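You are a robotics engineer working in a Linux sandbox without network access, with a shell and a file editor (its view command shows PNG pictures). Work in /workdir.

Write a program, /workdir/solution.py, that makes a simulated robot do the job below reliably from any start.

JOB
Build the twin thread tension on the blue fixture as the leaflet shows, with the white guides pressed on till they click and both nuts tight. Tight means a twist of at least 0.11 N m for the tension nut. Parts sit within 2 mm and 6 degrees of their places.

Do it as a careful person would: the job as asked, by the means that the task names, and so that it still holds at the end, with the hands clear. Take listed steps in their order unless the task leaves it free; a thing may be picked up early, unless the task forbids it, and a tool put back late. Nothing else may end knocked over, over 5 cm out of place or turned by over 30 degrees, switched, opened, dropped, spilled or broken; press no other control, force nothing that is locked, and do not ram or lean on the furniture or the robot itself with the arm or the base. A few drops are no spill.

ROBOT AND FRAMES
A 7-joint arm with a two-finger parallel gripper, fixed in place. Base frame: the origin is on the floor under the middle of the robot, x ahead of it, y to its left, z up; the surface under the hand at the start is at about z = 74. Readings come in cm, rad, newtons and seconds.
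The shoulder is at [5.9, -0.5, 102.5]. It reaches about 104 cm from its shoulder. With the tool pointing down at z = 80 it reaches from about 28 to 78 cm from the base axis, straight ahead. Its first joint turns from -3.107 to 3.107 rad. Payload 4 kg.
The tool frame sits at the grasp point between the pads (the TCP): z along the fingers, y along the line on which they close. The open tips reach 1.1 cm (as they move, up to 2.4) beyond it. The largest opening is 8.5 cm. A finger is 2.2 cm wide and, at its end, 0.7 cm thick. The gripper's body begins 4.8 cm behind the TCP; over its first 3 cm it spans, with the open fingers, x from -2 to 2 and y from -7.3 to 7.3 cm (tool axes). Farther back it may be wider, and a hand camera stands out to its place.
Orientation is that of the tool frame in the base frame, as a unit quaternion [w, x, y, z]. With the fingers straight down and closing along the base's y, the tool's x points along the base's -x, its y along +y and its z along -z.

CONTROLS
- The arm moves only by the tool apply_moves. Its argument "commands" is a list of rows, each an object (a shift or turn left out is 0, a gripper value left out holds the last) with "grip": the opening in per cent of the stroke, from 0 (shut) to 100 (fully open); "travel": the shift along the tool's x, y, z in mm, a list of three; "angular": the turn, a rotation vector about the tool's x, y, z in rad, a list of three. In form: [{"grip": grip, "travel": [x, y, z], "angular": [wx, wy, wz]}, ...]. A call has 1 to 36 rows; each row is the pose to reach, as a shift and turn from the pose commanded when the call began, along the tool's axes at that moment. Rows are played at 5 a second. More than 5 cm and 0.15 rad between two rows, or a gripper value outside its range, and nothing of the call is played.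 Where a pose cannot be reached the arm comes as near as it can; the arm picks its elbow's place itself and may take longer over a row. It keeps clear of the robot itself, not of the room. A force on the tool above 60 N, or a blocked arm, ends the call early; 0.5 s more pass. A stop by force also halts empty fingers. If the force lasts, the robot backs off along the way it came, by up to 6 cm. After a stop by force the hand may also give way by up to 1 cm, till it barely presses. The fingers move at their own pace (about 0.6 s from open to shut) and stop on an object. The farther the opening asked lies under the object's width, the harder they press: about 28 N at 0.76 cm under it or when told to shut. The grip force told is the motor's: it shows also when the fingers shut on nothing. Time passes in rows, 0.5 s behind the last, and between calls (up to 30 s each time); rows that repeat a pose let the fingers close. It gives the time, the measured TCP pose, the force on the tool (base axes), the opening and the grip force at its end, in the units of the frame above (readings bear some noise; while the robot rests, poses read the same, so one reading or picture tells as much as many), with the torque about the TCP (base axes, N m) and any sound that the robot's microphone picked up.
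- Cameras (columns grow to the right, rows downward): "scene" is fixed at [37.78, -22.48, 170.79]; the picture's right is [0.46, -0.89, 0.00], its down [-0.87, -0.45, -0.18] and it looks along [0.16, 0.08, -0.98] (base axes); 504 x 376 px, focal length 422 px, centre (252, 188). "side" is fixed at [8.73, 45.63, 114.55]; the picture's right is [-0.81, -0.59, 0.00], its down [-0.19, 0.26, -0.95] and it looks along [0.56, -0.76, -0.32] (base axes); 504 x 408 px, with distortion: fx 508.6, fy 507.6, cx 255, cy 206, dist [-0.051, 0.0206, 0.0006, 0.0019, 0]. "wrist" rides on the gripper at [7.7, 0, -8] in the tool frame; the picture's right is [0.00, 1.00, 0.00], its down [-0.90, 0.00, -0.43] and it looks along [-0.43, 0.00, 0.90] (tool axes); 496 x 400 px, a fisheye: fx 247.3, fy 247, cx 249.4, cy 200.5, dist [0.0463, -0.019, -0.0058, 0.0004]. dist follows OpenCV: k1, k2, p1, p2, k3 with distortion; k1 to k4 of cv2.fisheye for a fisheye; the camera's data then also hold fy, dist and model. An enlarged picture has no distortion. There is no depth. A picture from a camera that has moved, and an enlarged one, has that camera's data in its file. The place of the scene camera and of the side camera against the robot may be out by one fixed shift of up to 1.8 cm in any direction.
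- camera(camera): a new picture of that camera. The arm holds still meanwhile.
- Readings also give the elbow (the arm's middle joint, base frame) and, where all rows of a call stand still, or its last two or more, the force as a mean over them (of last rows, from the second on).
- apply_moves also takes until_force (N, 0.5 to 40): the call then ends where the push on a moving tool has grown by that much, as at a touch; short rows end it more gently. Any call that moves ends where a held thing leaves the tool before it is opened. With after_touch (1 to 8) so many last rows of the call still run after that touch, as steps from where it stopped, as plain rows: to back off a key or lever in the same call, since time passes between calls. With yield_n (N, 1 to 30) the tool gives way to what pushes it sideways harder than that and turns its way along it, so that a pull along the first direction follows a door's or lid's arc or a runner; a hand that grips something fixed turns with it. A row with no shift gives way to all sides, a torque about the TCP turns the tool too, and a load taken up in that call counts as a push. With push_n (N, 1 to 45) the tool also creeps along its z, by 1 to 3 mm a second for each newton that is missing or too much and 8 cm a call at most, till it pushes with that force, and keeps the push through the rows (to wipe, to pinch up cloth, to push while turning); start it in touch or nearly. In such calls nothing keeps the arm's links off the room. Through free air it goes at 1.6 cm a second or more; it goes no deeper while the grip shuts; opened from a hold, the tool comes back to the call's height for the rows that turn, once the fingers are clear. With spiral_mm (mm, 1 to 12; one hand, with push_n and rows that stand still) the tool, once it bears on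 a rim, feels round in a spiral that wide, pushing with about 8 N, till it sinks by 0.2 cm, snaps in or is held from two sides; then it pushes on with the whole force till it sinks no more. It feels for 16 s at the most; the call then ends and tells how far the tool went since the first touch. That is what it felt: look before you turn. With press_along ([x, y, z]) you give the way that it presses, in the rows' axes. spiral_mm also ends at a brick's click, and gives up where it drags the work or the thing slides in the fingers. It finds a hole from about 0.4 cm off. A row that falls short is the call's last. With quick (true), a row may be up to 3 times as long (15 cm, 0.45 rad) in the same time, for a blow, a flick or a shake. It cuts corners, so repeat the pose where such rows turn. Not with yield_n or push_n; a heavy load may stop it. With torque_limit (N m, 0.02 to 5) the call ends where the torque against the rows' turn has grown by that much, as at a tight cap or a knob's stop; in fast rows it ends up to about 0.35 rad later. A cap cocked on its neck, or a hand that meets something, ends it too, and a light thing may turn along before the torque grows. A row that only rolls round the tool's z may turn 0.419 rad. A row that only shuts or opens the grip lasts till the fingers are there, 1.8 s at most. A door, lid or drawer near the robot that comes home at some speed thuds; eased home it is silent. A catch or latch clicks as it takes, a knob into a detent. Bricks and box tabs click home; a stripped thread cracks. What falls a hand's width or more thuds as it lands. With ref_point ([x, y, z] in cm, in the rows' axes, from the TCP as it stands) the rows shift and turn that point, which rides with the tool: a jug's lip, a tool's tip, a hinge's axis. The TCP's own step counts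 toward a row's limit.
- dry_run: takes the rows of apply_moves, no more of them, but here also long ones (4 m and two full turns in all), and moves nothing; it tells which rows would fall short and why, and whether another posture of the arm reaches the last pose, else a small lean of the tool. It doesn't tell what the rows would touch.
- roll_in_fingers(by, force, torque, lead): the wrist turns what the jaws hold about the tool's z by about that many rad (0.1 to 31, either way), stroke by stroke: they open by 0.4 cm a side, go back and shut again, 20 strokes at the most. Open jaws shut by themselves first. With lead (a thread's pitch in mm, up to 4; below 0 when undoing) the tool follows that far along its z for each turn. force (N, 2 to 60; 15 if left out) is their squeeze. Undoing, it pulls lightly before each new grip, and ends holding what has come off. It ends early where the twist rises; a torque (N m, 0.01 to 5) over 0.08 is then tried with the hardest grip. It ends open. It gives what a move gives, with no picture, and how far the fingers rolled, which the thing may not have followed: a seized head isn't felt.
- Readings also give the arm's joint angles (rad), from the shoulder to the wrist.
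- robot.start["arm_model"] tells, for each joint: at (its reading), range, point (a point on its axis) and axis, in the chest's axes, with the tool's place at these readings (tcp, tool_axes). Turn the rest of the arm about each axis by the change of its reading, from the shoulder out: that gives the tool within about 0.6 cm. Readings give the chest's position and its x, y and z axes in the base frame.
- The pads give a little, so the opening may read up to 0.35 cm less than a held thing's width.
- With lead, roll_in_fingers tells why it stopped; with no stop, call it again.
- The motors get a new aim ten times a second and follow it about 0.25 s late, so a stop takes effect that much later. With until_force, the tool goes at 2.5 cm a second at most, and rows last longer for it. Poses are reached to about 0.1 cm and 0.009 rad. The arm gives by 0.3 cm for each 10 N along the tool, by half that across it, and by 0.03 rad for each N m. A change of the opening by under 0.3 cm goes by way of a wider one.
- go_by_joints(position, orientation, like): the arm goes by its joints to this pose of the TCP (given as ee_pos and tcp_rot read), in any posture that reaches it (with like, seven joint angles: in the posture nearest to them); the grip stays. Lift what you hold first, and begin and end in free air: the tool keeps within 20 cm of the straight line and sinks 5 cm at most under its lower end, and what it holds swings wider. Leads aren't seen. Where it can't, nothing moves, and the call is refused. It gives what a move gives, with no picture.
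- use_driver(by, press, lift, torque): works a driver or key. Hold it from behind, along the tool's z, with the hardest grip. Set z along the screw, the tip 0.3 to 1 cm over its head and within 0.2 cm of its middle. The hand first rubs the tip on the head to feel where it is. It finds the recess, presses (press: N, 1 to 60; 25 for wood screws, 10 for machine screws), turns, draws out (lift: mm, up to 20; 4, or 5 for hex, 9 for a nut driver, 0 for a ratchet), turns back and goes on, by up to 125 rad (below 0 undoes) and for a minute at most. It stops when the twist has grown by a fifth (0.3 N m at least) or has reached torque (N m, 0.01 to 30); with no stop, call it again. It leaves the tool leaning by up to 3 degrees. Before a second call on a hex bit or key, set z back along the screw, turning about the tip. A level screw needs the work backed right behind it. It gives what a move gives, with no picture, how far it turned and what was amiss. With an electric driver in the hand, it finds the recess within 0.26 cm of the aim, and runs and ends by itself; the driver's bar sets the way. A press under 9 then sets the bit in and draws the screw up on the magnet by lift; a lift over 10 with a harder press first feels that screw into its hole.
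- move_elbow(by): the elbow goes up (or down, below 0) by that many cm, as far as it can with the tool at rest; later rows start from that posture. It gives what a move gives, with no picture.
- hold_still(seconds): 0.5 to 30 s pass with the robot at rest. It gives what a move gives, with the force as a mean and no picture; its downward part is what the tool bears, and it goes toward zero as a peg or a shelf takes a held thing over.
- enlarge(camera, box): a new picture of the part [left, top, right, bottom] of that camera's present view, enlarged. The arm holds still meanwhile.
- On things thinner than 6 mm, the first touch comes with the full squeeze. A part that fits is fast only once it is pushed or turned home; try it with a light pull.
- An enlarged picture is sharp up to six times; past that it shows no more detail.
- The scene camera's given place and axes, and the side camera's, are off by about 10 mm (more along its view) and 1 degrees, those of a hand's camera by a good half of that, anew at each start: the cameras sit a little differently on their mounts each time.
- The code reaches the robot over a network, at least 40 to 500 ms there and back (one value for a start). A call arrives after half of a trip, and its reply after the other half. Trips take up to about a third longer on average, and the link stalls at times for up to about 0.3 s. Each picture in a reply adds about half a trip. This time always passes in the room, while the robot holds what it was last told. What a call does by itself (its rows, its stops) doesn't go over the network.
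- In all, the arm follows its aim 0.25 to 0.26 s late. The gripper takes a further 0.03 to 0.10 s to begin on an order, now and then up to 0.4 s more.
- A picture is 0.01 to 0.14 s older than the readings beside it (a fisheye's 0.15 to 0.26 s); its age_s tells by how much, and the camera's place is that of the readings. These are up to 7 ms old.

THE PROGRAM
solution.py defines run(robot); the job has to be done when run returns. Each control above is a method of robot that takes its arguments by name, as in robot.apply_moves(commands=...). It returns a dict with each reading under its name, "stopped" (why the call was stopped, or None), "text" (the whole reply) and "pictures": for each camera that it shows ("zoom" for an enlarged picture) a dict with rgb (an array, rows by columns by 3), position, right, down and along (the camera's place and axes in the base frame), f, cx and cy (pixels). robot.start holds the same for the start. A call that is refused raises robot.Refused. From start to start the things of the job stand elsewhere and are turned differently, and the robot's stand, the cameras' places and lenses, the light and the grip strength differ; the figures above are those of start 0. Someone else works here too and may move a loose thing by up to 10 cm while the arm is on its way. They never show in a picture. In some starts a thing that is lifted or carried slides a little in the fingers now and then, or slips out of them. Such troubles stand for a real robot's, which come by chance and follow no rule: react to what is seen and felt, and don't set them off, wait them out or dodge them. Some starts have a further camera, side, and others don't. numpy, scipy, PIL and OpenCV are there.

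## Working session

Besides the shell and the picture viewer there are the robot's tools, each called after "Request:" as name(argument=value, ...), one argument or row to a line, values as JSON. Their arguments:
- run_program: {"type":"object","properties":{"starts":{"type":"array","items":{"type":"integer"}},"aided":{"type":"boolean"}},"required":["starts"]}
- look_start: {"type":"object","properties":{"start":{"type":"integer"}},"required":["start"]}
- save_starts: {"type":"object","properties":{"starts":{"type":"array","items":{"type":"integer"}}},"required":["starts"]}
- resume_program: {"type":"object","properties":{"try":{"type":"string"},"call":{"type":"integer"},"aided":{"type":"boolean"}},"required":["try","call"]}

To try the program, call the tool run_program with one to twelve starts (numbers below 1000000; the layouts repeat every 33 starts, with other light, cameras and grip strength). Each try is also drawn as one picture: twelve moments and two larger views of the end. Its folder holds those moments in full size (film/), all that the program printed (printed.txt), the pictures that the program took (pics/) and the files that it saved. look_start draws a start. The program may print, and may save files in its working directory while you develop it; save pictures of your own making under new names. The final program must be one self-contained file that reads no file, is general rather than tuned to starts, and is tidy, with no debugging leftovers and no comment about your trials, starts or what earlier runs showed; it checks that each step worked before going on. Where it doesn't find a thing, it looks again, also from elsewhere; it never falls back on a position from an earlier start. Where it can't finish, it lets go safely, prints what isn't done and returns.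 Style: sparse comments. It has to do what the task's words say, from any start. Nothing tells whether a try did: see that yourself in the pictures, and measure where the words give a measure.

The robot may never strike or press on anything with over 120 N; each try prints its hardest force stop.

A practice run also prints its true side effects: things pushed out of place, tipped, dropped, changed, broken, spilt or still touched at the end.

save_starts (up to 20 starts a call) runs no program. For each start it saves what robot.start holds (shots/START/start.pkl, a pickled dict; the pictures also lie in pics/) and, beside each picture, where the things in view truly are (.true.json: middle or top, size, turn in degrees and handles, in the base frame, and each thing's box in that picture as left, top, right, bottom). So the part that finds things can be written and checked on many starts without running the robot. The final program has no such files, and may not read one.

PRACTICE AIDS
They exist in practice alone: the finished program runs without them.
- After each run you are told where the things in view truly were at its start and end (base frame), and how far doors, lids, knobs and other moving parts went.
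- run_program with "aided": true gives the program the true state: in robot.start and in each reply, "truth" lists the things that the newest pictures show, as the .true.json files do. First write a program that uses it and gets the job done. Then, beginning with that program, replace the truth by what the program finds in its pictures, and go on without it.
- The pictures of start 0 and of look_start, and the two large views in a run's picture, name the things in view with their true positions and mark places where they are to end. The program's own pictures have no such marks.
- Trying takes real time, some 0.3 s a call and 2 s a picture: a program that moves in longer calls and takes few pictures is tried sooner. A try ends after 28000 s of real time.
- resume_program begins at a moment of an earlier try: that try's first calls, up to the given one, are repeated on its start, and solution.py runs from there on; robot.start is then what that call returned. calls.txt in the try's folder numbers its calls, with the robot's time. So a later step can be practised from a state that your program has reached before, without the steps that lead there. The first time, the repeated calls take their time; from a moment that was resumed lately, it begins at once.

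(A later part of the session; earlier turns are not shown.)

```bash
cd /workdir && cat src/50_scout.py src/60_job.py; cat build.sh dbg.py summ.py
```

```text
STATIONS = ((2, 24), (2, -24), (2, 0), (-14, 14), (-14, -14), (4, 44), (4, -44), (-16, 38), (-16, -38))


class Scout:
    """Carries the hand camera about and keeps the bench's record."""

    def __init__(self, arm):
        self.arm, self.bench = arm, None

    def travel(self, position, axes, width=None):
        """Goes up, across and round the leaflet to a pose above the things."""
        arm, bench = self.arm, self.bench
        start = at_height(arm.position, max(arm.position[2], bench.table + CARRY))
        legs = [(start, None)]
        if bench.leaflet is not None and np.linalg.norm((position - start)[:2]) > 10:
            for point, facing in ((start, None), (position, axes)):
                beyond = relative(bench.leaflet, point)[0] + 3
                if beyond > 0:
                    legs.append((point - beyond * turn('z', bench.leaflet[3])[:, 0], facing))
        arm.follow(legs + [(position, axes)], width=width)
        if not arm.arrived(position, axes):
            arm.shift(8 * UP - 5 * turn('z', arm.bearing(arm.position))[:, 0])
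            arm.unwind(position + 8 * UP - 5 * turn('z', arm.bearing(position))[:, 0], axes)
            arm.move(position, axes, width=width)

    def station(self, aim):
        """A pose from which the camera overlooks the table round the aim."""
        arm = self.arm
        yaw = arm.easy_yaw(aim, -0.1)
        axes = pointing_down(yaw, 0.2)
        position = at_height(aim - 11 * turn('z', yaw)[:, 0], TABLE + 34) - axes @ arm.camera[0]
        while not arm.reaches(position, axes):
            position -= turn('z', arm.bearing(position))[:, 0]
        return position, axes

    def locate_fixture(self):
        arm = self.arm
        score, fixture = find_fixture(arm.first_view)
        aims = [fixture[:3]] * bool(score > 0.4) + [arm.shoulder + 52 * turn('z', b)[:, 0] for b in (0, -0.5, 0.5, -1, 1)]
        for aim in aims:
            arm.unwind(*self.station(aim))
            view = arm.look()
            score, fixture = find_fixture(view)
            if score > 0.7 and np.linalg.norm((fixture[:3] - aim)[:2]) < 25:
                return view, fixture
        raise Trouble('the blue fixture is not in sight')

    def calibrate(self, fixture):
        """Finds the hand camera's true mount and the fixture's exact pose from its pins and studs."""
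        arm, views = self.arm, []
        middle = placed(fixture, [0, 0, 5.5])
        for extra, lean in ((1.0, 0.0), (0.5, 0.45), (0.0, -0.3), (-0.2, 0.0)):
            axes = pointing_down(arm.easy_yaw(middle, extra), lean)
            arm.move(middle - axes @ [1.0, 0, 9.5], axes, width=STROKE, hold=1)
            views.append(arm.zoom(middle, 9.0))
        sightings = sight_pins(views, arm.mount, fixture)
        if len(sightings) < 9:
            raise Trouble('the pins of the fixture do not show')
        arm.mount, fixture, _ = refine(views, *adjust(sightings, arm.mount, fixture)[:2])
        for post in posts(fixture)[[0, 3, 1, 4, 2]]:
            arm.move(at_height(post, fixture[2] + CARRY), pointing_down(arm.easy_yaw(post)), width=5.0, hold=1)
            views.append(arm.zoom(post, 4.5))
        arm.mount, fixture, misfit = refine(views, arm.mount, fixture)
        if misfit > 0.03:
            raise Trouble('the views of the fixture do not agree')
        return fixture

    def survey(self):
        for attempt in range(3):
            view, fixture = self.locate_fixture()
            try:
                self.bench = Bench(self.calibrate(fixture))
                break
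            except Trouble:
                self.arm.mount = np.zeros(6)
                self.arm.shift(12 * UP)
                if attempt == 2:
                    raise
        self.note_leaflet(view.remount(self.arm.mount))
        for aim in self.aims():
            self.scan(aim, GUIDE, len(PINS))
            if len(self.bench.boards) >= 2:
                break

    def aims(self):
        return placed(self.bench.fixture, np.pad(STATIONS, ((0, 0), (0, 1))))

    def note_leaflet(self, view):
        if self.bench.leaflet is None:
            score, leaflet = find_leaflet(view, self.bench.fixture)
            self.bench.leaflet = leaflet if score > 0.6 else None

    def scan(self, aim, part, count):
        """Notes the boards near the aim with their parts, and loose parts of a kind until so many are known."""
        arm, bench = self.arm, self.bench
        self.travel(*self.station(aim), width=STROKE)
        view = arm.look()
        self.note_leaflet(view)
        for _, board in find_boards(view, bench.table):
            known = any(np.linalg.norm((board - old)[:2]) < 1 for old in bench.boards)
            if np.linalg.norm((board[:3] - aim)[:2]) < 20 and not (known and part is GUIDE):
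                bench.note_board(board, read_board(arm.zoom(placed(board, [0, 0, PEG]), 11.5), board))
        for spot in bench.spots(view, part)[:count + 2]:
            if len(bench.stock(part)) >= count:
                break
            score, item = bench.identify(arm.zoom(spot, 3.0), part, spot)
            if score > 0.32 and all(np.linalg.norm(item.middle - old.middle) > 1.1 for old in bench.items + bench.fitted):
                bench.items.append(item)

    def search(self, part, near):
        """Looks round, starting near a point, until one more part of this kind is known."""
        count = len(self.bench.stock(part)) + 1
        for aim in [near] + sorted(self.aims(), key=lambda aim: np.linalg.norm(aim - near)):
            if len(self.bench.stock(part)) < count:
                self.scan(aim, part, count)

    def find(self, part, near):
        """The nearest part of this kind that is still to be fitted."""
        if not self.bench.stock(part):
            self.search(part, near)
        if not self.bench.stock(part):
            raise Trouble(f'no {part.name} is in sight')
        return min(self.bench.stock(part), key=lambda item: np.linalg.norm((item.foot - near)[:2]))

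    def measure(self, item, hover, axes, width):
        """Pins the item down from close by; False if it is not there."""
        arm, bench, stands = self.arm, self.bench, [hover]
        if not item.pegged:
            for aside in ([2, 7, 0], [2, -7, 0], [8, 0, 0], [5, 0, -4]):
                stand = hover + turn('z', np.arctan2(-axes[0, 1], axes[1, 1])) @ (np.array(aside) * [-1, 1, -1])
                if arm.reaches(stand, axes) and bench.clearance(stand + hand_points(width) @ axes.T) > 0.5:
                    stands.insert(0, stand)
                    break
        seen = []
        for stand in stands:
            self.travel(stand, axes, width=width if item.pegged else 5.0)
            seen.append(Edges(arm.zoom(item.middle, 2.8), item.middle))
        score, foot = place_outline(seen[-1], item.part, item.foot, item.axis, LEVEL, 0.6 if item.pegged else 1.5)
        found = Item(item.part, foot, item.axis)
        if len(seen) > 1:
            ray = unit(found.middle - seen[-1].view.position)
            score, found.foot = polish(seen, found, [ray, *LEVEL], (1.8, 0.06, 0.06))
            hovering = found.foot[2] - bench.ground(found.foot)
            if abs(hovering) < 0.5:
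                found.foot -= ray * hovering / ray[2]
        if score < 0.32 or not right_hue(seen[-1].view, found):
            return False
        item.foot = found.foot
        return True

    def on_post(self, part, post, seat):
        """The part as it is seen on its post, at the seat or hanging above it, or None."""
        self.travel(at_height(post, self.bench.table + CARRY), pointing_down(self.arm.easy_yaw(post)), width=4.0)
        edges = Edges(self.arm.zoom((seat + post + part.height * UP) / 2, 2.8), seat)
        for low, high, least in ((-0.24, 0.16, 0.35), (0.16, post[2] - seat[2], 0.42)):
            feet = seat + np.array([[0, y, z] for y in np.arange(-4, 5) * 0.015 for z in np.arange(low, high, 0.02)])
            scores = edges.score(part, feet, UP)
            item = Item(part, feet[scores.argmax()], UP, pegged=True)
            if scores.max() > least and right_hue(edges.view, item):
                return item
        return None


class Grasp(NamedTuple):
    axes: np.ndarray
    foot: np.ndarray  # where the part's foot is to lie in the tool frame
    opening: float


GRASP_CHOICES = sorted((0.3 * abs(extra) + 0.5 * (extra < -0.2) + 1.5 * lean + 0.8 * abs(aside) + 1.5 * (1 - play), extra, lean, aside, play)
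                       for extra in np.arange(-3, 16) * 0.15 for lean in (0.0, 0.12, 0.24, 0.36, 0.48, 0.6)
                       for aside in (0.0, -0.45, 0.45) for play in (1.0, 0.55))
NUDGES = np.array([(0, 0), (0, 0), (1, 0), (-1, 0), (0, 0), (2, 0), (-2, 0), (0, 1), (0, -1)]) * 0.1


def overhang(axes, foot):
    """How far the lowest corner of the fingertips hangs below a point of the tool."""
    return max(axes[2] @ (foot - [x, 0, TIP]) for x in (-1.1, 1.1))


class Job:
    def __init__(self, robot):
        self.arm = Arm(robot)
        self.scout = Scout(self.arm)
        self.steps = [(GUIDE, pin, 0.0) for pin in range(3)] + [(part, stud, rise) for part, rise in STACK for stud in (3, 4)]

    @property
    def bench(self):
        return self.scout.bench

    def hover(self, foot, grasp):
        return at_height(foot - grasp.axes @ grasp.foot, self.bench.table + CARRY)

    def rise(self):
        arm = self.arm
        arm.move(at_height(arm.position, max(arm.position[2], self.bench.table + CARRY)), step=1.5)

    def plan_grasp(self, item, failed):
        """The plainest grasp that is within reach, keeps the hand off all neighbours and is unlike the failed ones."""
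        arm, bench, part, best = self.arm, self.bench, item.part, (np.inf, None)
        room = max(item.foot[2] - bench.ground(item.foot), 0.0) - 0.17
        for cost, extra, lean, aside, play in GRASP_CHOICES:
            if cost >= best[0]:
                break
            axes = pointing_down(arm.easy_yaw(item.foot, extra), lean)
            foot = np.array([aside - axes[2, 0] * part.height / 2, 0, TIP - part.overlap])
            foot[2] += max(overhang(axes, foot) - room, 0) / np.cos(lean)
            grasp = Grasp(axes, foot, part.girth + play)
            if arm.reaches(self.hover(item.foot, grasp), axes):
                gap = bench.clearance(item.foot + (hand_points(grasp.opening) - foot) @ axes.T, but=item)
                cost += 6 * max(0.45 - gap, 0) + 20 * max(0.1 - gap, 0)
                cost += 0.5 * sum(angle_between(axes, old.axes) < 0.2 for old in failed)
                if cost < best[0]:
                    best = cost, grasp
        if best[1] is None:
            raise Trouble(f'the {part.name} is out of reach')
        return best[1]

    def pick(self, item, failed):
        """Takes the item up; False if it was not where it had been seen or would not be gripped."""
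        arm, part = self.arm, item.part
        grasp = self.plan_grasp(item, failed)
        if not self.scout.measure(item, self.hover(item.foot, grasp), grasp.axes, grasp.opening):
            self.bench.items.remove(item)
            return False
        if not item.pegged:
            grasp = self.plan_grasp(item, failed)
            self.scout.travel(self.hover(item.foot, grasp), grasp.axes, width=grasp.opening)
        for rise in (part.height + part.overlap + 0.8, 0.0):
            arm.move(item.foot + rise * UP - grasp.axes @ grasp.foot, grasp.axes, step=0.5 if rise else 0.3, until_force=5)
            if arm.stopped:
                break
            arm.steer(grasp.foot, item.foot + rise * UP, 0.1)
        foot = arm.axes.T @ (item.foot - arm.position) * [1, 0, 1]
        if np.linalg.norm(foot - grasp.foot) < 0.4:
            arm.grip(0.0, hold=1)
        if abs(arm.width - part.girth) > 0.2:
            failed.append(grasp)
            arm.grip(grasp.opening)
            self.rise()
            return False
        self.bench.items.remove(item)
        arm.held = Item(part, foot, arm.axes.T @ item.axis)
        arm.shift(1.4 * UP, step=0.35)
        return True

    def let_go(self):
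        arm = self.arm
        arm.held = None
        arm.grip(min(arm.width + 0.7, STROKE))

    def put_down(self):
        """Lays whatever the fingers hold on a free spot of the table."""
        arm, bench = self.arm, self.bench
        arm.held = None
        spots = placed(bench.fixture, np.pad(lattice(8, 4) - [14, 0], ((0, 0), (0, 1))))
        spot = max(spots, key=lambda spot: min(bench.clearance(spot + block_points((-1, 1), (-3, 3), (0.1, 0.2), 1)), 5))
        self.scout.travel(spot + CARRY * UP, pointing_down(arm.easy_yaw(spot)))
        arm.move(spot + TIP * UP, step=0.4, until_force=3)
        self.let_go()
        self.rise()

    def upright(self, post):
        """Tool axes in which the held part stands upright at the post."""
        axis = self.arm.held.axis
        return pointing_down(self.arm.easy_yaw(post), np.arctan2(-axis[0], -axis[2]))

    def measure_held(self):
        """Finds the part between the fingers, also if it has slid or turned."""
        held = self.arm.held
        edges = Edges(self.arm.zoom_in_hand(held.middle, 2.3), held.middle)
        score, foot = place_outline(edges, held.part, held.foot, held.axis, LEVEL, 0.12)
        best = (score + 0.06, foot, held.axis)
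        for tilt in np.arange(-4, 5) * 0.08:
            axis = turn('y', tilt) @ held.axis
            score, foot = place_outline(edges, held.part, held.foot * [1, 0, 1], axis, np.eye(3)[[0, 2]], 1.2)
            best = max(best, (score - 0.15 * abs(tilt), foot, axis), key=lambda fit: fit[0])
        _, held.foot, held.axis = best
        held.foot[1] = np.clip(held.foot[1], -0.04, 0.04)
        return best[0]

    def thread(self, post, depth):
        """Lowers the held part over the post until its foot is about so far below the tip."""
        arm, held = self.arm, self.arm.held
        axes = self.upright(post)
        self.scout.travel(at_height(post - axes @ held.foot, self.bench.table + CARRY), axes)
        for nudge in NUDGES:
            self.measure_held()
            axes = self.upright(post)
            aim = post + nudge @ unit(axes[:, :2].T * [1, 1, 0])
            arm.move(aim + 0.5 * UP - axes @ held.foot, axes, step=0.4, hold=1, until_force=3)
            arm.steer(held.foot, aim + 0.28 * UP, 0.05)
            arm.shift(aim - min(depth, 0.6) * UP - arm.at(held.foot), step=0.08, until_force=3)
            if depth > 0.6 and not arm.stopped:
                arm.shift(aim - depth * UP - arm.at(held.foot), step=0.25, until_force=5)
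            if arm.stopped:
                arm.feel(min(0.35 * held.part.radius, 0.4))
            off = arm.at(held.foot) - post
            if np.linalg.norm(off[:2]) < 0.35 and off[2] < -0.6 * depth:
                return
            arm.shift((0.9 - min(off[2], 0)) * UP, step=0.5)
        raise Trouble(f'the {held.part.name} does not go over its post')

    def press_guide(self, pin, seat):
        arm = self.arm
        arm.heard = ''
        for _ in range(3):
            self.thread(pin, 0.45)
            for force in (8, 14):
                if 'snap' not in arm.heard:
                    arm.shift(seat - 0.35 * UP - arm.at(arm.held.foot), step=0.08, until_force=force)
            if 'snap' in arm.heard:
                break
        self.let_go()
        return 'snap' in arm.heard

    def slide_on(self, stud, seat):
        self.thread(stud, max(stud[2] - seat[2] - overhang(self.upright(stud), self.arm.held.foot) - 0.2, 1.0))
        self.let_go()
        return True

    def screw_on(self, stud, seat):
        arm, nut = self.arm, self.arm.held
        self.thread(stud, 0.5)
        foot, local = at_height(stud, arm.at(nut.foot)[2]), np.array([0, 0, TIP - NUT.overlap])
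        axes = pointing_down(arm.easy_yaw(stud))
        if np.linalg.norm(nut.foot - local) > 0.15 or abs(nut.axis[0]) > 0.03:
            self.let_go()
            arm.move(foot - axes @ local, axes, step=0.3, hold=1)
            arm.steer(local, foot, 0.05)
        arm.held = None
        snug = any(arm.screw(31, SNUG) for _ in range(5))
        if snug:
            arm.screw(0.5, TIGHT)
        arm.shift(12 * UP, step=1.5)
        arm.unwind(arm.position, axes)
        return snug

    def fit(self, part, post, rise):
        """Brings a part to its seat on the post, and takes it up again if it is not seen sitting there."""
        arm, bench, scout = self.arm, self.bench, self.scout
        seat = at_height(post, bench.table + PLATE + rise)
        fasten = {GUIDE: self.press_guide, NUT: self.screw_on}.get(part, self.slide_on)
        near, failed = post, []
        for _ in range(10):
            item = scout.find(part, near)
            near = item.foot
            try:
                if not self.pick(item, failed):
                    continue
                fast = fasten(post, seat)
            except Slipped:
                fast = part not in (GUIDE, NUT)
                if arm.width > 0.15:
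                    self.put_down()
            near = arm.position
            self.rise()
            item = scout.on_post(part, post, seat)
            if item is None:
                scout.search(part, near)
            elif fast and item.foot[2] < seat[2] + 0.17:
                bench.fitted.append(item)
                return
            else:
                bench.items.append(item)
                near = post
        raise Trouble(f'no {part.name} could be brought to its seat')

    def build(self):
        self.scout.survey()
        while self.steps:
            part, post, rise = self.steps[0]
            self.fit(part, self.bench.posts[post], rise)
            self.steps.pop(0)

    def withdraw(self):
        if self.arm.held:
            self.put_down()
        self.arm.move(at_height(self.arm.position, max(self.arm.position[2], TABLE + 2 * CARRY)), step=1.5)


def run(robot):
    job = Job(robot)
    try:
        job.build()
        print('The twin thread tension is built: the guides have clicked and both nuts are tight.')
    except (Trouble, robot.Refused) as trouble:
        print(f'Not done, as {trouble}. Still to be fitted:', ', '.join(part.name for part, _, _ in job.steps))
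    job.withdraw()
#!/bin/sh
# usage: build.sh [extra files...]
cat src/[1-9]*.py "$@" > solution.py
python3 -c "compile(open('solution.py').read(),'solution.py','exec')"


import pickle, traceback, sys
np.set_printoptions(precision=2, suppress=True, linewidth=170)
LOG = []
NOTES = open('notes.txt', 'w')
STD = ('time_s', 'ee_pos', 'tcp_rot', 'ft_force', 'mean force', 'torque', 'grip_width', 'finger_force', 'joint angles', 'elbow',
       "joints allow a turn about the tool's z of", 'chest position', 'chest axes')
class Logged:
    t, n = 0, 0
    def __init__(self, robot):
        self._r, self.start, self.Refused = robot, robot.start, robot.Refused
        LOG.append(('start', {}, self._strip(robot.start)))
    def _strip(self, r):
        d = {a: b for a, b in r.items() if a != 'pictures'}
        d['pictures'] = {c: {a: b for a, b in p.items() if a != 'rgb'} for c, p in r.get('pictures', {}).items()}
        return d
    def __getattr__(self, name):
        f = getattr(self._r, name)
        def g(**k):
            r = f(**k)
            Logged.n += 1
            Logged.t = r.get('time_s', Logged.t)
            LOG.append((name, k, self._strip(r)))
            if 'ee_pos' in r:
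                extra = [l[:200].replace('the force on the tool changed by as much as was asked','FORCE').split('; the commanded')[0] for l in r['text'].split('\n') if l.split(':')[0] not in STD]
                if extra:
                    say('   ', name, np.array(r['ee_pos']), 'F', r['ft_force'], 'w', r['grip_width'], *extra)
            return r
        return g
def say(*a):
    print(f'{Logged.n:4d} {Logged.t:6.1f}', *a, file=NOTES, flush=True)
def mark(*a):
    LOG.append(('mark', a, {}))
def brief(x):
    if isinstance(x, Item): return f'<{x.part.name} {x.foot} {x.axis if abs(x.axis[2]) < .9995 else ""}>'
    if isinstance(x, Part): return x.name
    if isinstance(x, (View, Edges)): return '.'
    if isinstance(x, Grasp): return f'grasp(yaw {np.arctan2(-x.axes[0,1], x.axes[1,1]):.2f} lean {np.arcsin(-x.axes[2,0]):.2f} {x.foot} {x.opening:.2f})'
    if isinstance(x, (tuple, list)): return '(' + ' '.join(map(brief, x)) + ')'
    if isinstance(x, (float, np.floating)): return f'{x:.2f}'
    if isinstance(x, np.ndarray) and x.ndim > 1: return '#'
    return str(x)
def trace(cls, name, after=lambda self: ''):
    if not hasattr(cls, name): return
    f = getattr(cls, name)
    def g(self, *a, **k):
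        arg = ' '.join(map(brief, a))
        mark(name, *[(x.part.name, x.foot.copy(), x.axis.copy()) if isinstance(x, Item) else x.name if isinstance(x, Part) else x for x in a if not isinstance(x, (View, Edges, Grasp, list))])
        try:
            r = f(self, *a, **k)
        except Exception as e:
            say(name, arg, '!!', repr(e))
            raise
        say(name, arg, '->', brief(r), after(self))
        return r
    setattr(cls, name, g)
def scores(name):
    f = globals()[name]
    def g(*a):
        r = f(*a)
        if sys._getframe(1).f_code.co_name in ('measure', 'seated'): say('     ', name, brief(r))
        return r
    globals()[name] = g
scores('polish'); scores('place_outline')
trace(Scout, 'calibrate', lambda s: (mark('mount', s.arm.mount), s.arm.mount.round(3))[1])
trace(Scout, 'scan', lambda s: ' '.join(i.part.name[0] for i in s.bench.items))
trace(Bench, 'identify')
trace(Scout, 'measure')
trace(Job, 'plan_grasp')
trace(Job, 'pick', lambda s: brief(s.arm.held) + f' w {s.arm.width}')
trace(Job, 'measure_held', lambda s: (mark('held', s.arm.held.part.name, s.arm.held.foot.copy(), s.arm.held.axis.copy(), s.arm.camera), brief(s.arm.held))[1])
trace(Job, 'thread', lambda s: f'{s.arm.at(s.arm.held.foot)}')
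trace(Scout, 'on_post'); trace(Scout, 'search'); trace(Job, 'put_down'); trace(Arm, 'unwind')
trace(Arm, 'feel', lambda s: f'{s.at(s.held.foot)}')
for n in globals().get('TRACED', ()): trace(*n)
_steer = Arm.steer
def steer(self, local, target, tol):
    n, e0 = Logged.n, self.at(local) - target
    _steer(self, local, target, tol)
    say('      steer', Logged.n - n, 'mm', e0 * 10, (self.at(local) - target) * 10)
Arm.steer = steer
_run = run
def run(robot):
    try:
        _run(Logged(robot))
    except Exception:
        say(traceback.format_exc()); raise
    finally:
        pickle.dump(LOG, open('log.pkl', 'wb'))
import sys,re,glob
for d in sys.argv[1:]:
    L=open(d+'/notes.txt').read().splitlines()
    tries=0; out=[]; prev=None; msgs=[]; feel=''; nuts=[]; tot=0; unw=0
    for l in L:
        b=l[12:]
        if b.startswith('measure_held'):
            tries+=1
            m=re.search(r'-> ([\d.]+) <[a-z ]+\[([^\]]*)\]',b)
            if m:
                f=[float(x) for x in m.group(2).split()]
                if prev and (abs(f[0]-prev[0])>.25 or abs(f[2]-prev[2])>.25 or float(m.group(1))<.6): msgs.append(f'HELD {l[:140]} was {prev}')
                prev=f
        if b.startswith('pick'):
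            m=re.search(r'True <[a-z ]+\[([^\]]*)\]',b)
            prev=[float(x) for x in m.group(1).split()] if m else None
        if b.startswith('feel'): feel='f'
        if b.startswith('unwind'): unw+=1
        if b.startswith('thread'): out.append(f'{tries}{feel}'); tries=0; feel=''
        m=re.search(r'rolled: ([\d.]+)',b)
        if m: nuts.append(m.group(1)[:4]+('!' if 'rose' in b else ''))
        if '!!' in b or '-> False' in b or ('-> None' in b and b.startswith('on_post')) or 'Traceback' in b or b.startswith(('search','put_down')): msgs.append(l[:200])
        if b.startswith('    ') and not b.startswith('      '):
            t=re.sub(r'^.*? w [\d.]+ ','',b)
            t=re.sub(r'heard: snap|stopped in row \d+: FORCE|the tool went since the first touch: \[[^\]]*\]|stopped in row \d+: it sank and bears again, or is held from two sides|fingers rolled: [\d.]+|strokes: \d+|stopped: the twist at the wrist rose to the torque asked for','',t).strip()
            if t: msgs.append(l[:260])
    print('==',d,L[-1][:11],' '.join(out),'| nuts',' '.join(nuts),'| unwinds',unw)
    for m in msgs[:14]: print('  ',m)
    if len(msgs)>14: print('   ...',len(msgs))
```

```bash
cd /workdir && grep -n "" runs/016_start69/notes.txt | awk -F: '{print}' | sed -n '/ 35[0-9] /,/ 39[0-9] /p' | cut -c1-220 | head -60; echo; sed -n '/^ 10[0-9]/,/^ 15[0-9]/p' runs/016_start40/notes.txt | cut -c1-220 | head -50
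```

```text
178: 350  547.0 on_post stop washer [ 57.24 -23.06  81.58] [ 57.24 -23.06  80.24] -> <stop washer [ 57.24 -23.    80.28] > 
179: 353  550.7 scan [ 57.24 -16.86  81.58] stop washer 1 -> None n n
180: 356  554.3 scan [ 58.34 -19.96  74.04] stop washer 1 -> None n n
181: 359  559.2 scan [42.34 -5.96 74.04] stop washer 1 -> None n n
182: 364  566.1 scan [58.34  4.04 74.04] stop washer 1 -> None n n
183: 369  575.0 scan [ 42.35 -33.96  74.04] stop washer 1 -> None s n n
184: 369  575.0 search stop washer [ 57.24 -16.86  81.58] -> None 
185: 369  575.0 plan_grasp <stop washer [ 45.64 -50.63  76.44] > () -> grasp(yaw -1.31 lean -0.00 [0.   0.   1.89] 2.62) 
186: 372  580.7       place_outline (0.88 [ 45.53 -50.67  76.44])
187: 372  580.7 measure <stop washer [ 45.64 -50.63  76.44] > [ 45.64 -50.63  86.04] # 2.62 -> True 
188: 373  585.0       steer 0 mm [-0.2  -0.72 -0.95] [-0.2  -0.72 -0.95]
189: 374  587.0       steer 0 mm [0.22 0.45 0.65] [0.22 0.45 0.65]
190: 376  589.9 pick <stop washer [ 45.64 -50.63  76.44] > () -> True <stop washer [-0.04 -0.    1.96] > w 1.66
191: 379  594.3 measure_held  -> 0.85 <stop washer [-0.11  0.02  1.96] >
192: 381  597.8       steer 1 mm [-0.04  0.16  2.51] [0.36 0.06 0.31]
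193: 382  600.3     apply_moves [ 57.18 -16.81  83.45] F [-0.4, 0.0, -1.1] w 1.66 stopped in row 9: FORCE
194: 383  606.7     apply_moves [ 57.02 -16.79  82.18] F [0.7, 0.6, 1.1] w 1.66 the tool went since the first touch: [-0.13, 0.07, 0.0] stopped in row 3: it sank and bears again, or is held from two sides
195: 383  606.7 feel 0.29 -> None [ 57.15 -16.86  80.23]
196: 383  606.7 thread [ 57.24 -16.86  81.58] 1.00 -> None [ 57.15 -16.86  80.23]
197: 388  611.5 on_post stop washer [ 57.24 -16.86  81.58] [ 57.24 -16.86  80.24] -> <stop washer [ 57.24 -16.89  80.  ] > 
198: 388  611.5 plan_grasp <nut [ 57.5  -40.13  76.44] > () -> grasp(yaw -1.07 lean -0.00 [0.   0.   2.14] 3.07) 
199: 391  615.5       place_outline (0.75 [ 57.37 -40.18  76.44])

 101  139.0 pick <guide [56.95 17.21 74.01] > () -> True <guide [0.01 0.   2.83] > w 1.26
 104  143.4 measure_held  -> 0.80 <guide [0.01 0.02 2.83] >
 107  149.0       steer 2 mm [1.22 1.35 3.  ] [-0.28 -0.29  0.  ]
 108  151.5 thread [ 54.44 -19.97  78.18] 0.45 -> None [ 54.42 -19.96  77.74]
 109  153.9     apply_moves [ 54.45 -19.99  80.24] F [-1.8, 0.8, 5.3] w 1.26 heard: snap
 114  158.6 on_post guide [ 54.44 -19.97  78.18] [ 54.44 -19.97  77.41] -> <guide [ 54.44 -19.99  77.35] > 
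 119  164.6 identify . guide [ 68.34 -13.58  75.27] -> (0.48 <guide [ 68.21 -13.63  74.01] >) 
 119  164.6 scan [ 54.44 -13.77  78.18] guide 1 -> None t f f t t t s s s s s s n n g
 119  164.6 search guide [ 54.44 -13.77  78.18] -> None 
 119  164.6 plan_grasp <guide [ 68.21 -13.63  74.01] > () -> grasp(yaw 0.19 lean -0.00 [0.   0.   2.84] 2.27) 
 125  170.6       place_outline (0.74 [ 68.22 -13.66  74.01])
 125  170.6       polish (0.70 [ 68.23 -13.65  74.01])
 125  170.6 measure <guide [ 68.21 -13.63  74.01] > [ 68.21 -13.63  86.01] # 2.27 -> True 
 125  170.6 plan_grasp <guide [ 68.23 -13.65  74.01] > () -> grasp(yaw 0.19 lean -0.00 [0.   0.   2.84] 2.27) 
 127  175.5       steer 0 mm [ 0.   -0.82 -0.66] [ 0.   -0.82 -0.66]
 128  177.6       steer 0 mm [-0.1   0.18  0.74] [-0.1   0.18  0.74]
 130  180.4 pick <guide [ 68.21 -13.63  74.01] > () -> True <guide [-0.01 -0.    2.91] > w 1.28
 133  183.6 measure_held  -> 0.76 <guide [-0.01  0.03  2.91] >
 136  189.4       steer 2 mm [ 0.17 -0.22  1.6 ] [ 0.17 -0.32  0.7 ]
 137  191.8     apply_moves [ 54.51 -13.9   81.06] F [-0.2, 0.2, 0.7] w 1.28 stopped in row 9: FORCE
 138  196.4     apply_moves [ 54.42 -13.8   80.3 ] F [-0.2, -0.5, 1.0] w 1.28 the tool went since the first touch: [-0.07, 0.11, -0.77] heard: snap stopped in row 3: it sank and bears again, or is held from two sides
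 138  196.4 feel 0.23 -> None [ 54.42 -13.78  77.39]
 138  196.4 thread [ 54.44 -13.77  78.18] 0.45 -> None [ 54.42 -13.78  77.39]
 143  200.9 on_post guide [ 54.44 -13.77  78.18] [ 54.44 -13.77  77.41] -> <guide [ 54.44 -13.76  77.35] > 
 143  200.9 plan_grasp <felt washer [53.04  5.04 76.41] > () -> grasp(yaw 0.52 lean -0.00 [0.   0.   1.89] 3.04) 
 146  204.5       place_outline (0.81 [53.06  5.05 76.41])
 146  204.5 measure <felt washer [53.04  5.04 76.41] > [53.04  5.04 86.01] # 3.04 -> True 
 147  207.7       steer 0 mm [ 0.68 -0.31  1.04] [ 0.68 -0.31  1.04]
 148  209.6       steer 0 mm [-0.06  0.24 -0.36] [-0.06  0.24 -0.36]
 150  212.3 pick <felt washer [53.04  5.04 76.41] > () -> True <felt washer [ 0.01 -0.    1.85] > w 2.02
```

```bash
cd /workdir && sed -n '/^  [4-9][0-9]/,/^ 1[0-9][0-9]/p' runs/016_start40/notes.txt | cut -c1-220 | head -50; echo ; sed -n '/^ 10[0-9]/,/^ 14[0-9]/p' runs/016_start39/notes.txt | cut -c1-220 | head -50
```

```text
  41   44.9 identify . guide [ 74.95 -17.73  75.27] -> (0.44 <guide [ 74.6  -17.52  74.01] >) 
  41   44.9 scan [58.32  4.03 74.01] guide 3 -> None t f f t t t g g g
  46   51.7 scan [ 58.36 -43.97  74.01] guide 3 -> None t f f t t t g g g s s s s s s n n
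  46   51.7 plan_grasp <guide [60.5  -8.31 74.01] > () -> grasp(yaw 1.16 lean -0.00 [-0.45  0.    2.84] 2.27) 
  52   62.4       place_outline (0.62 [60.48 -8.31 74.01])
  52   62.4       polish (0.64 [60.48 -8.28 73.92])
  52   62.4 measure <guide [60.5  -8.31 74.01] > [60.32 -8.73 86.01] # 2.27 -> True 
  52   62.4 plan_grasp <guide [60.47 -8.31 74.01] > () -> grasp(yaw 1.16 lean -0.00 [-0.45  0.    2.84] 2.27) 
  54   67.8       steer 0 mm [ 0.27  0.13 -0.95] [ 0.27  0.13 -0.95]
  56   70.9       steer 1 mm [-0.73  0.73  0.45] [-0.28 -0.14  0.66]
  59   75.0 pick <guide [60.5  -8.31 74.01] > () -> False None w 2.28
  59   75.0 plan_grasp <guide [60.47 -8.31 74.01] > (grasp(yaw 1.16 lean -0.00 [-0.45  0.    2.84] 2.27)) -> grasp(yaw 1.16 lean -0.00 [-0.45  0.    2.84] 2.27) 
  65   81.9       place_outline (0.09 [61.73 -8.34 74.01])
  65   81.9       polish (0.09 [61.78 -8.26 73.75])
  65   81.9 measure <guide [60.47 -8.31 74.01] > [60.29 -8.72 86.01] # 2.27 -> False 
  65   81.9 pick <guide [60.47 -8.31 74.01] > (grasp(yaw 1.16 lean -0.00 [-0.45  0.    2.84] 2.27)) -> False None w 5.0
  65   81.9 plan_grasp <guide [ 74.6  -17.52  74.01] > (grasp(yaw 1.16 lean -0.00 [-0.45  0.    2.84] 2.27)) -> grasp(yaw 0.16 lean 0.12 [0.11 0.   2.84] 2.27) 
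  71   88.8       place_outline (0.75 [ 74.63 -17.57  74.01])
  71   88.8       polish (0.71 [ 74.61 -17.58  74.01])
  71   88.8 measure <guide [ 74.6  -17.52  74.01] > [ 74.37 -17.56  86.01] # 2.27 -> True 
  71   88.8 plan_grasp <guide [ 74.61 -17.58  74.01] > (grasp(yaw 1.16 lean -0.00 [-0.45  0.    2.84] 2.27)) -> grasp(yaw 0.16 lean 0.12 [0.11 0.   2.84] 2.27) 
  74   94.6       steer 1 mm [ 0.61 -1.02  0.61] [ 0.31 -0.02  0.81]
  75   96.8       steer 0 mm [-0.99  0.04 -0.69] [-0.99  0.04 -0.69]
  77   99.5 pick <guide [ 74.6  -17.52  74.01] > (grasp(yaw 1.16 lean -0.00 [-0.45  0.    2.84] 2.27)) -> True <guide [ 0.   -0.    2.78] [-0.12  0.   -0.99]> w 1.28
  80  103.9 measure_held  -> 0.61 <guide [0.22 0.   2.82] [-0.12  0.   -0.99]>
  83  110.4       steer 2 mm [1.67 0.59 1.15] [-0.43 -0.25 -0.15]
  84  112.1     apply_moves [ 54.38 -26.12  81.06] F [0.2, 0.5, 0.5] w 1.28 stopped in row 6: FORCE
  85  116.5     apply_moves [ 54.27 -26.2   80.26] F [1.0, -1.3, 0.4] w 1.28 the tool went since the first touch: [-0.1, -0.07, -0.77] heard: snap stopped in row 3: it sank and bears again, or is held from two sides
  85  116.5 feel 0.23 -> None [ 54.4  -26.21  77.43]
  85  116.5 thread [ 54.45 -26.17  78.18] 0.45 -> None [ 54.4  -26.21  77.43]
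  90  121.6 on_post guide [ 54.45 -26.17  78.18] [ 54.45 -26.17  77.41] -> <guide [ 54.45 -26.19  77.33] > 
  90  121.6 plan_grasp <guide [56.95 17.21 74.01] > () -> grasp(yaw 0.73 lean -0.00 [0.   0.   2.84] 2.27) 
  96  129.3       place_outline (0.68 [57.03 17.22 74.01])
  96  129.3       polish (0.68 [57.04 17.23 73.97])
  96  129.3 measure <guide [56.95 17.21 74.01] > [56.95 17.21 86.01] # 2.27 -> True 
  96  129.3 plan_grasp <guide [57.03 17.22 74.01] > () -> grasp(yaw 0.73 lean -0.00 [0.   0.   2.84] 2.27) 
  98  134.1       steer 0 mm [-0.05 -0.44  0.04] [-0.05 -0.44  0.04]
  99  136.3       steer 0 mm [ 0.21 -0.02 -0.06] [ 0.21 -0.02 -0.06]
 101  139.0 pick <guide [56.95 17.21 74.01] > () -> True <guide [0.01 0.   2.83] > w 1.26

 103  174.8       place_outline (0.59 [74.19 -4.44 74.  ])
 103  174.8       polish (0.61 [74.21 -4.43 73.99])
 103  174.8 measure <guide [74.27 -4.38 74.  ] > [74.27 -4.38 86.  ] # 2.27 -> True 
 103  174.8 plan_grasp <guide [74.21 -4.43 74.  ] > () -> grasp(yaw 0.34 lean -0.00 [0.   0.   2.84] 2.27) 
 105  180.9       steer 0 mm [ 0.46  0.44 -0.25] [ 0.46  0.44 -0.25]
 106  183.5       steer 0 mm [-0.25 -0.71 -0.05] [-0.25 -0.71 -0.05]
 109  188.9 pick <guide [74.27 -4.38 74.  ] > () -> False None w 2.28
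 109  188.9 plan_grasp <guide [74.21 -4.43 74.  ] > (grasp(yaw 0.34 lean -0.00 [0.   0.   2.84] 2.27)) -> grasp(yaw 0.64 lean -0.00 [0.   0.   2.84] 2.27) 
 115  196.3       place_outline (0.02 [75.18 -2.96 74.  ])
 115  196.3       polish (0.01 [75.   -3.12 74.5 ])
 115  196.3 measure <guide [74.21 -4.43 74.  ] > [74.21 -4.43 86.  ] # 2.27 -> False 
 115  196.3 pick <guide [74.21 -4.43 74.  ] > (grasp(yaw 0.34 lean -0.00 [0.   0.   2.84] 2.27)) -> False None w 4.98
 120  204.2 identify . guide [72.33  3.52 75.26] -> (0.45 <guide [72.41  3.21 74.  ] >) 
 120  204.2 scan [74.21 -4.43 74.  ] guide 1 -> None t f f t t t s s s s s s n n g
 120  204.2 search guide [74.21 -4.43 74.  ] -> None 
 120  204.2 plan_grasp <guide [72.41  3.21 74.  ] > (grasp(yaw 0.34 lean -0.00 [0.   0.   2.84] 2.27)) -> grasp(yaw 0.61 lean -0.00 [0.   0.   2.84] 2.27) 
 126  213.2       place_outline (0.58 [72.39  3.22 74.  ])
 126  213.2       polish (0.59 [72.39  3.23 73.99])
 126  213.2 measure <guide [72.41  3.21 74.  ] > [72.41  3.21 86.  ] # 2.27 -> True 
 126  213.2 plan_grasp <guide [72.39  3.23 74.  ] > (grasp(yaw 0.34 lean -0.00 [0.   0.   2.84] 2.27)) -> grasp(yaw 0.61 lean -0.00 [0.   0.   2.84] 2.27) 
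 128  219.6       steer 0 mm [-0.19 -0.36 -0.95] [-0.19 -0.36 -0.95]
 129  222.1       steer 0 mm [ 0.4  -0.83 -0.05] [ 0.4  -0.83 -0.05]
 131  225.6 pick <guide [72.41  3.21 74.  ] > (grasp(yaw 0.34 lean -0.00 [0.   0.   2.84] 2.27)) -> True <guide [-0.01  0.    2.83] > w 1.29
 134  229.9 measure_held  -> 0.75 <guide [0.06 0.01 2.83] >
 138  238.6       steer 3 mm [-0.29 -0.57  0.7 ] [-0.23  0.28 -0.1 ]
 139  241.5 thread [59.37 -8.82 78.17] 0.45 -> None [59.38 -8.8  77.77]
 140  244.1     apply_moves [59.4  -8.82 80.19] F [-0.5, -0.2, 0.8] w 1.24 heard: snap stopped in row 9: FORCE
```

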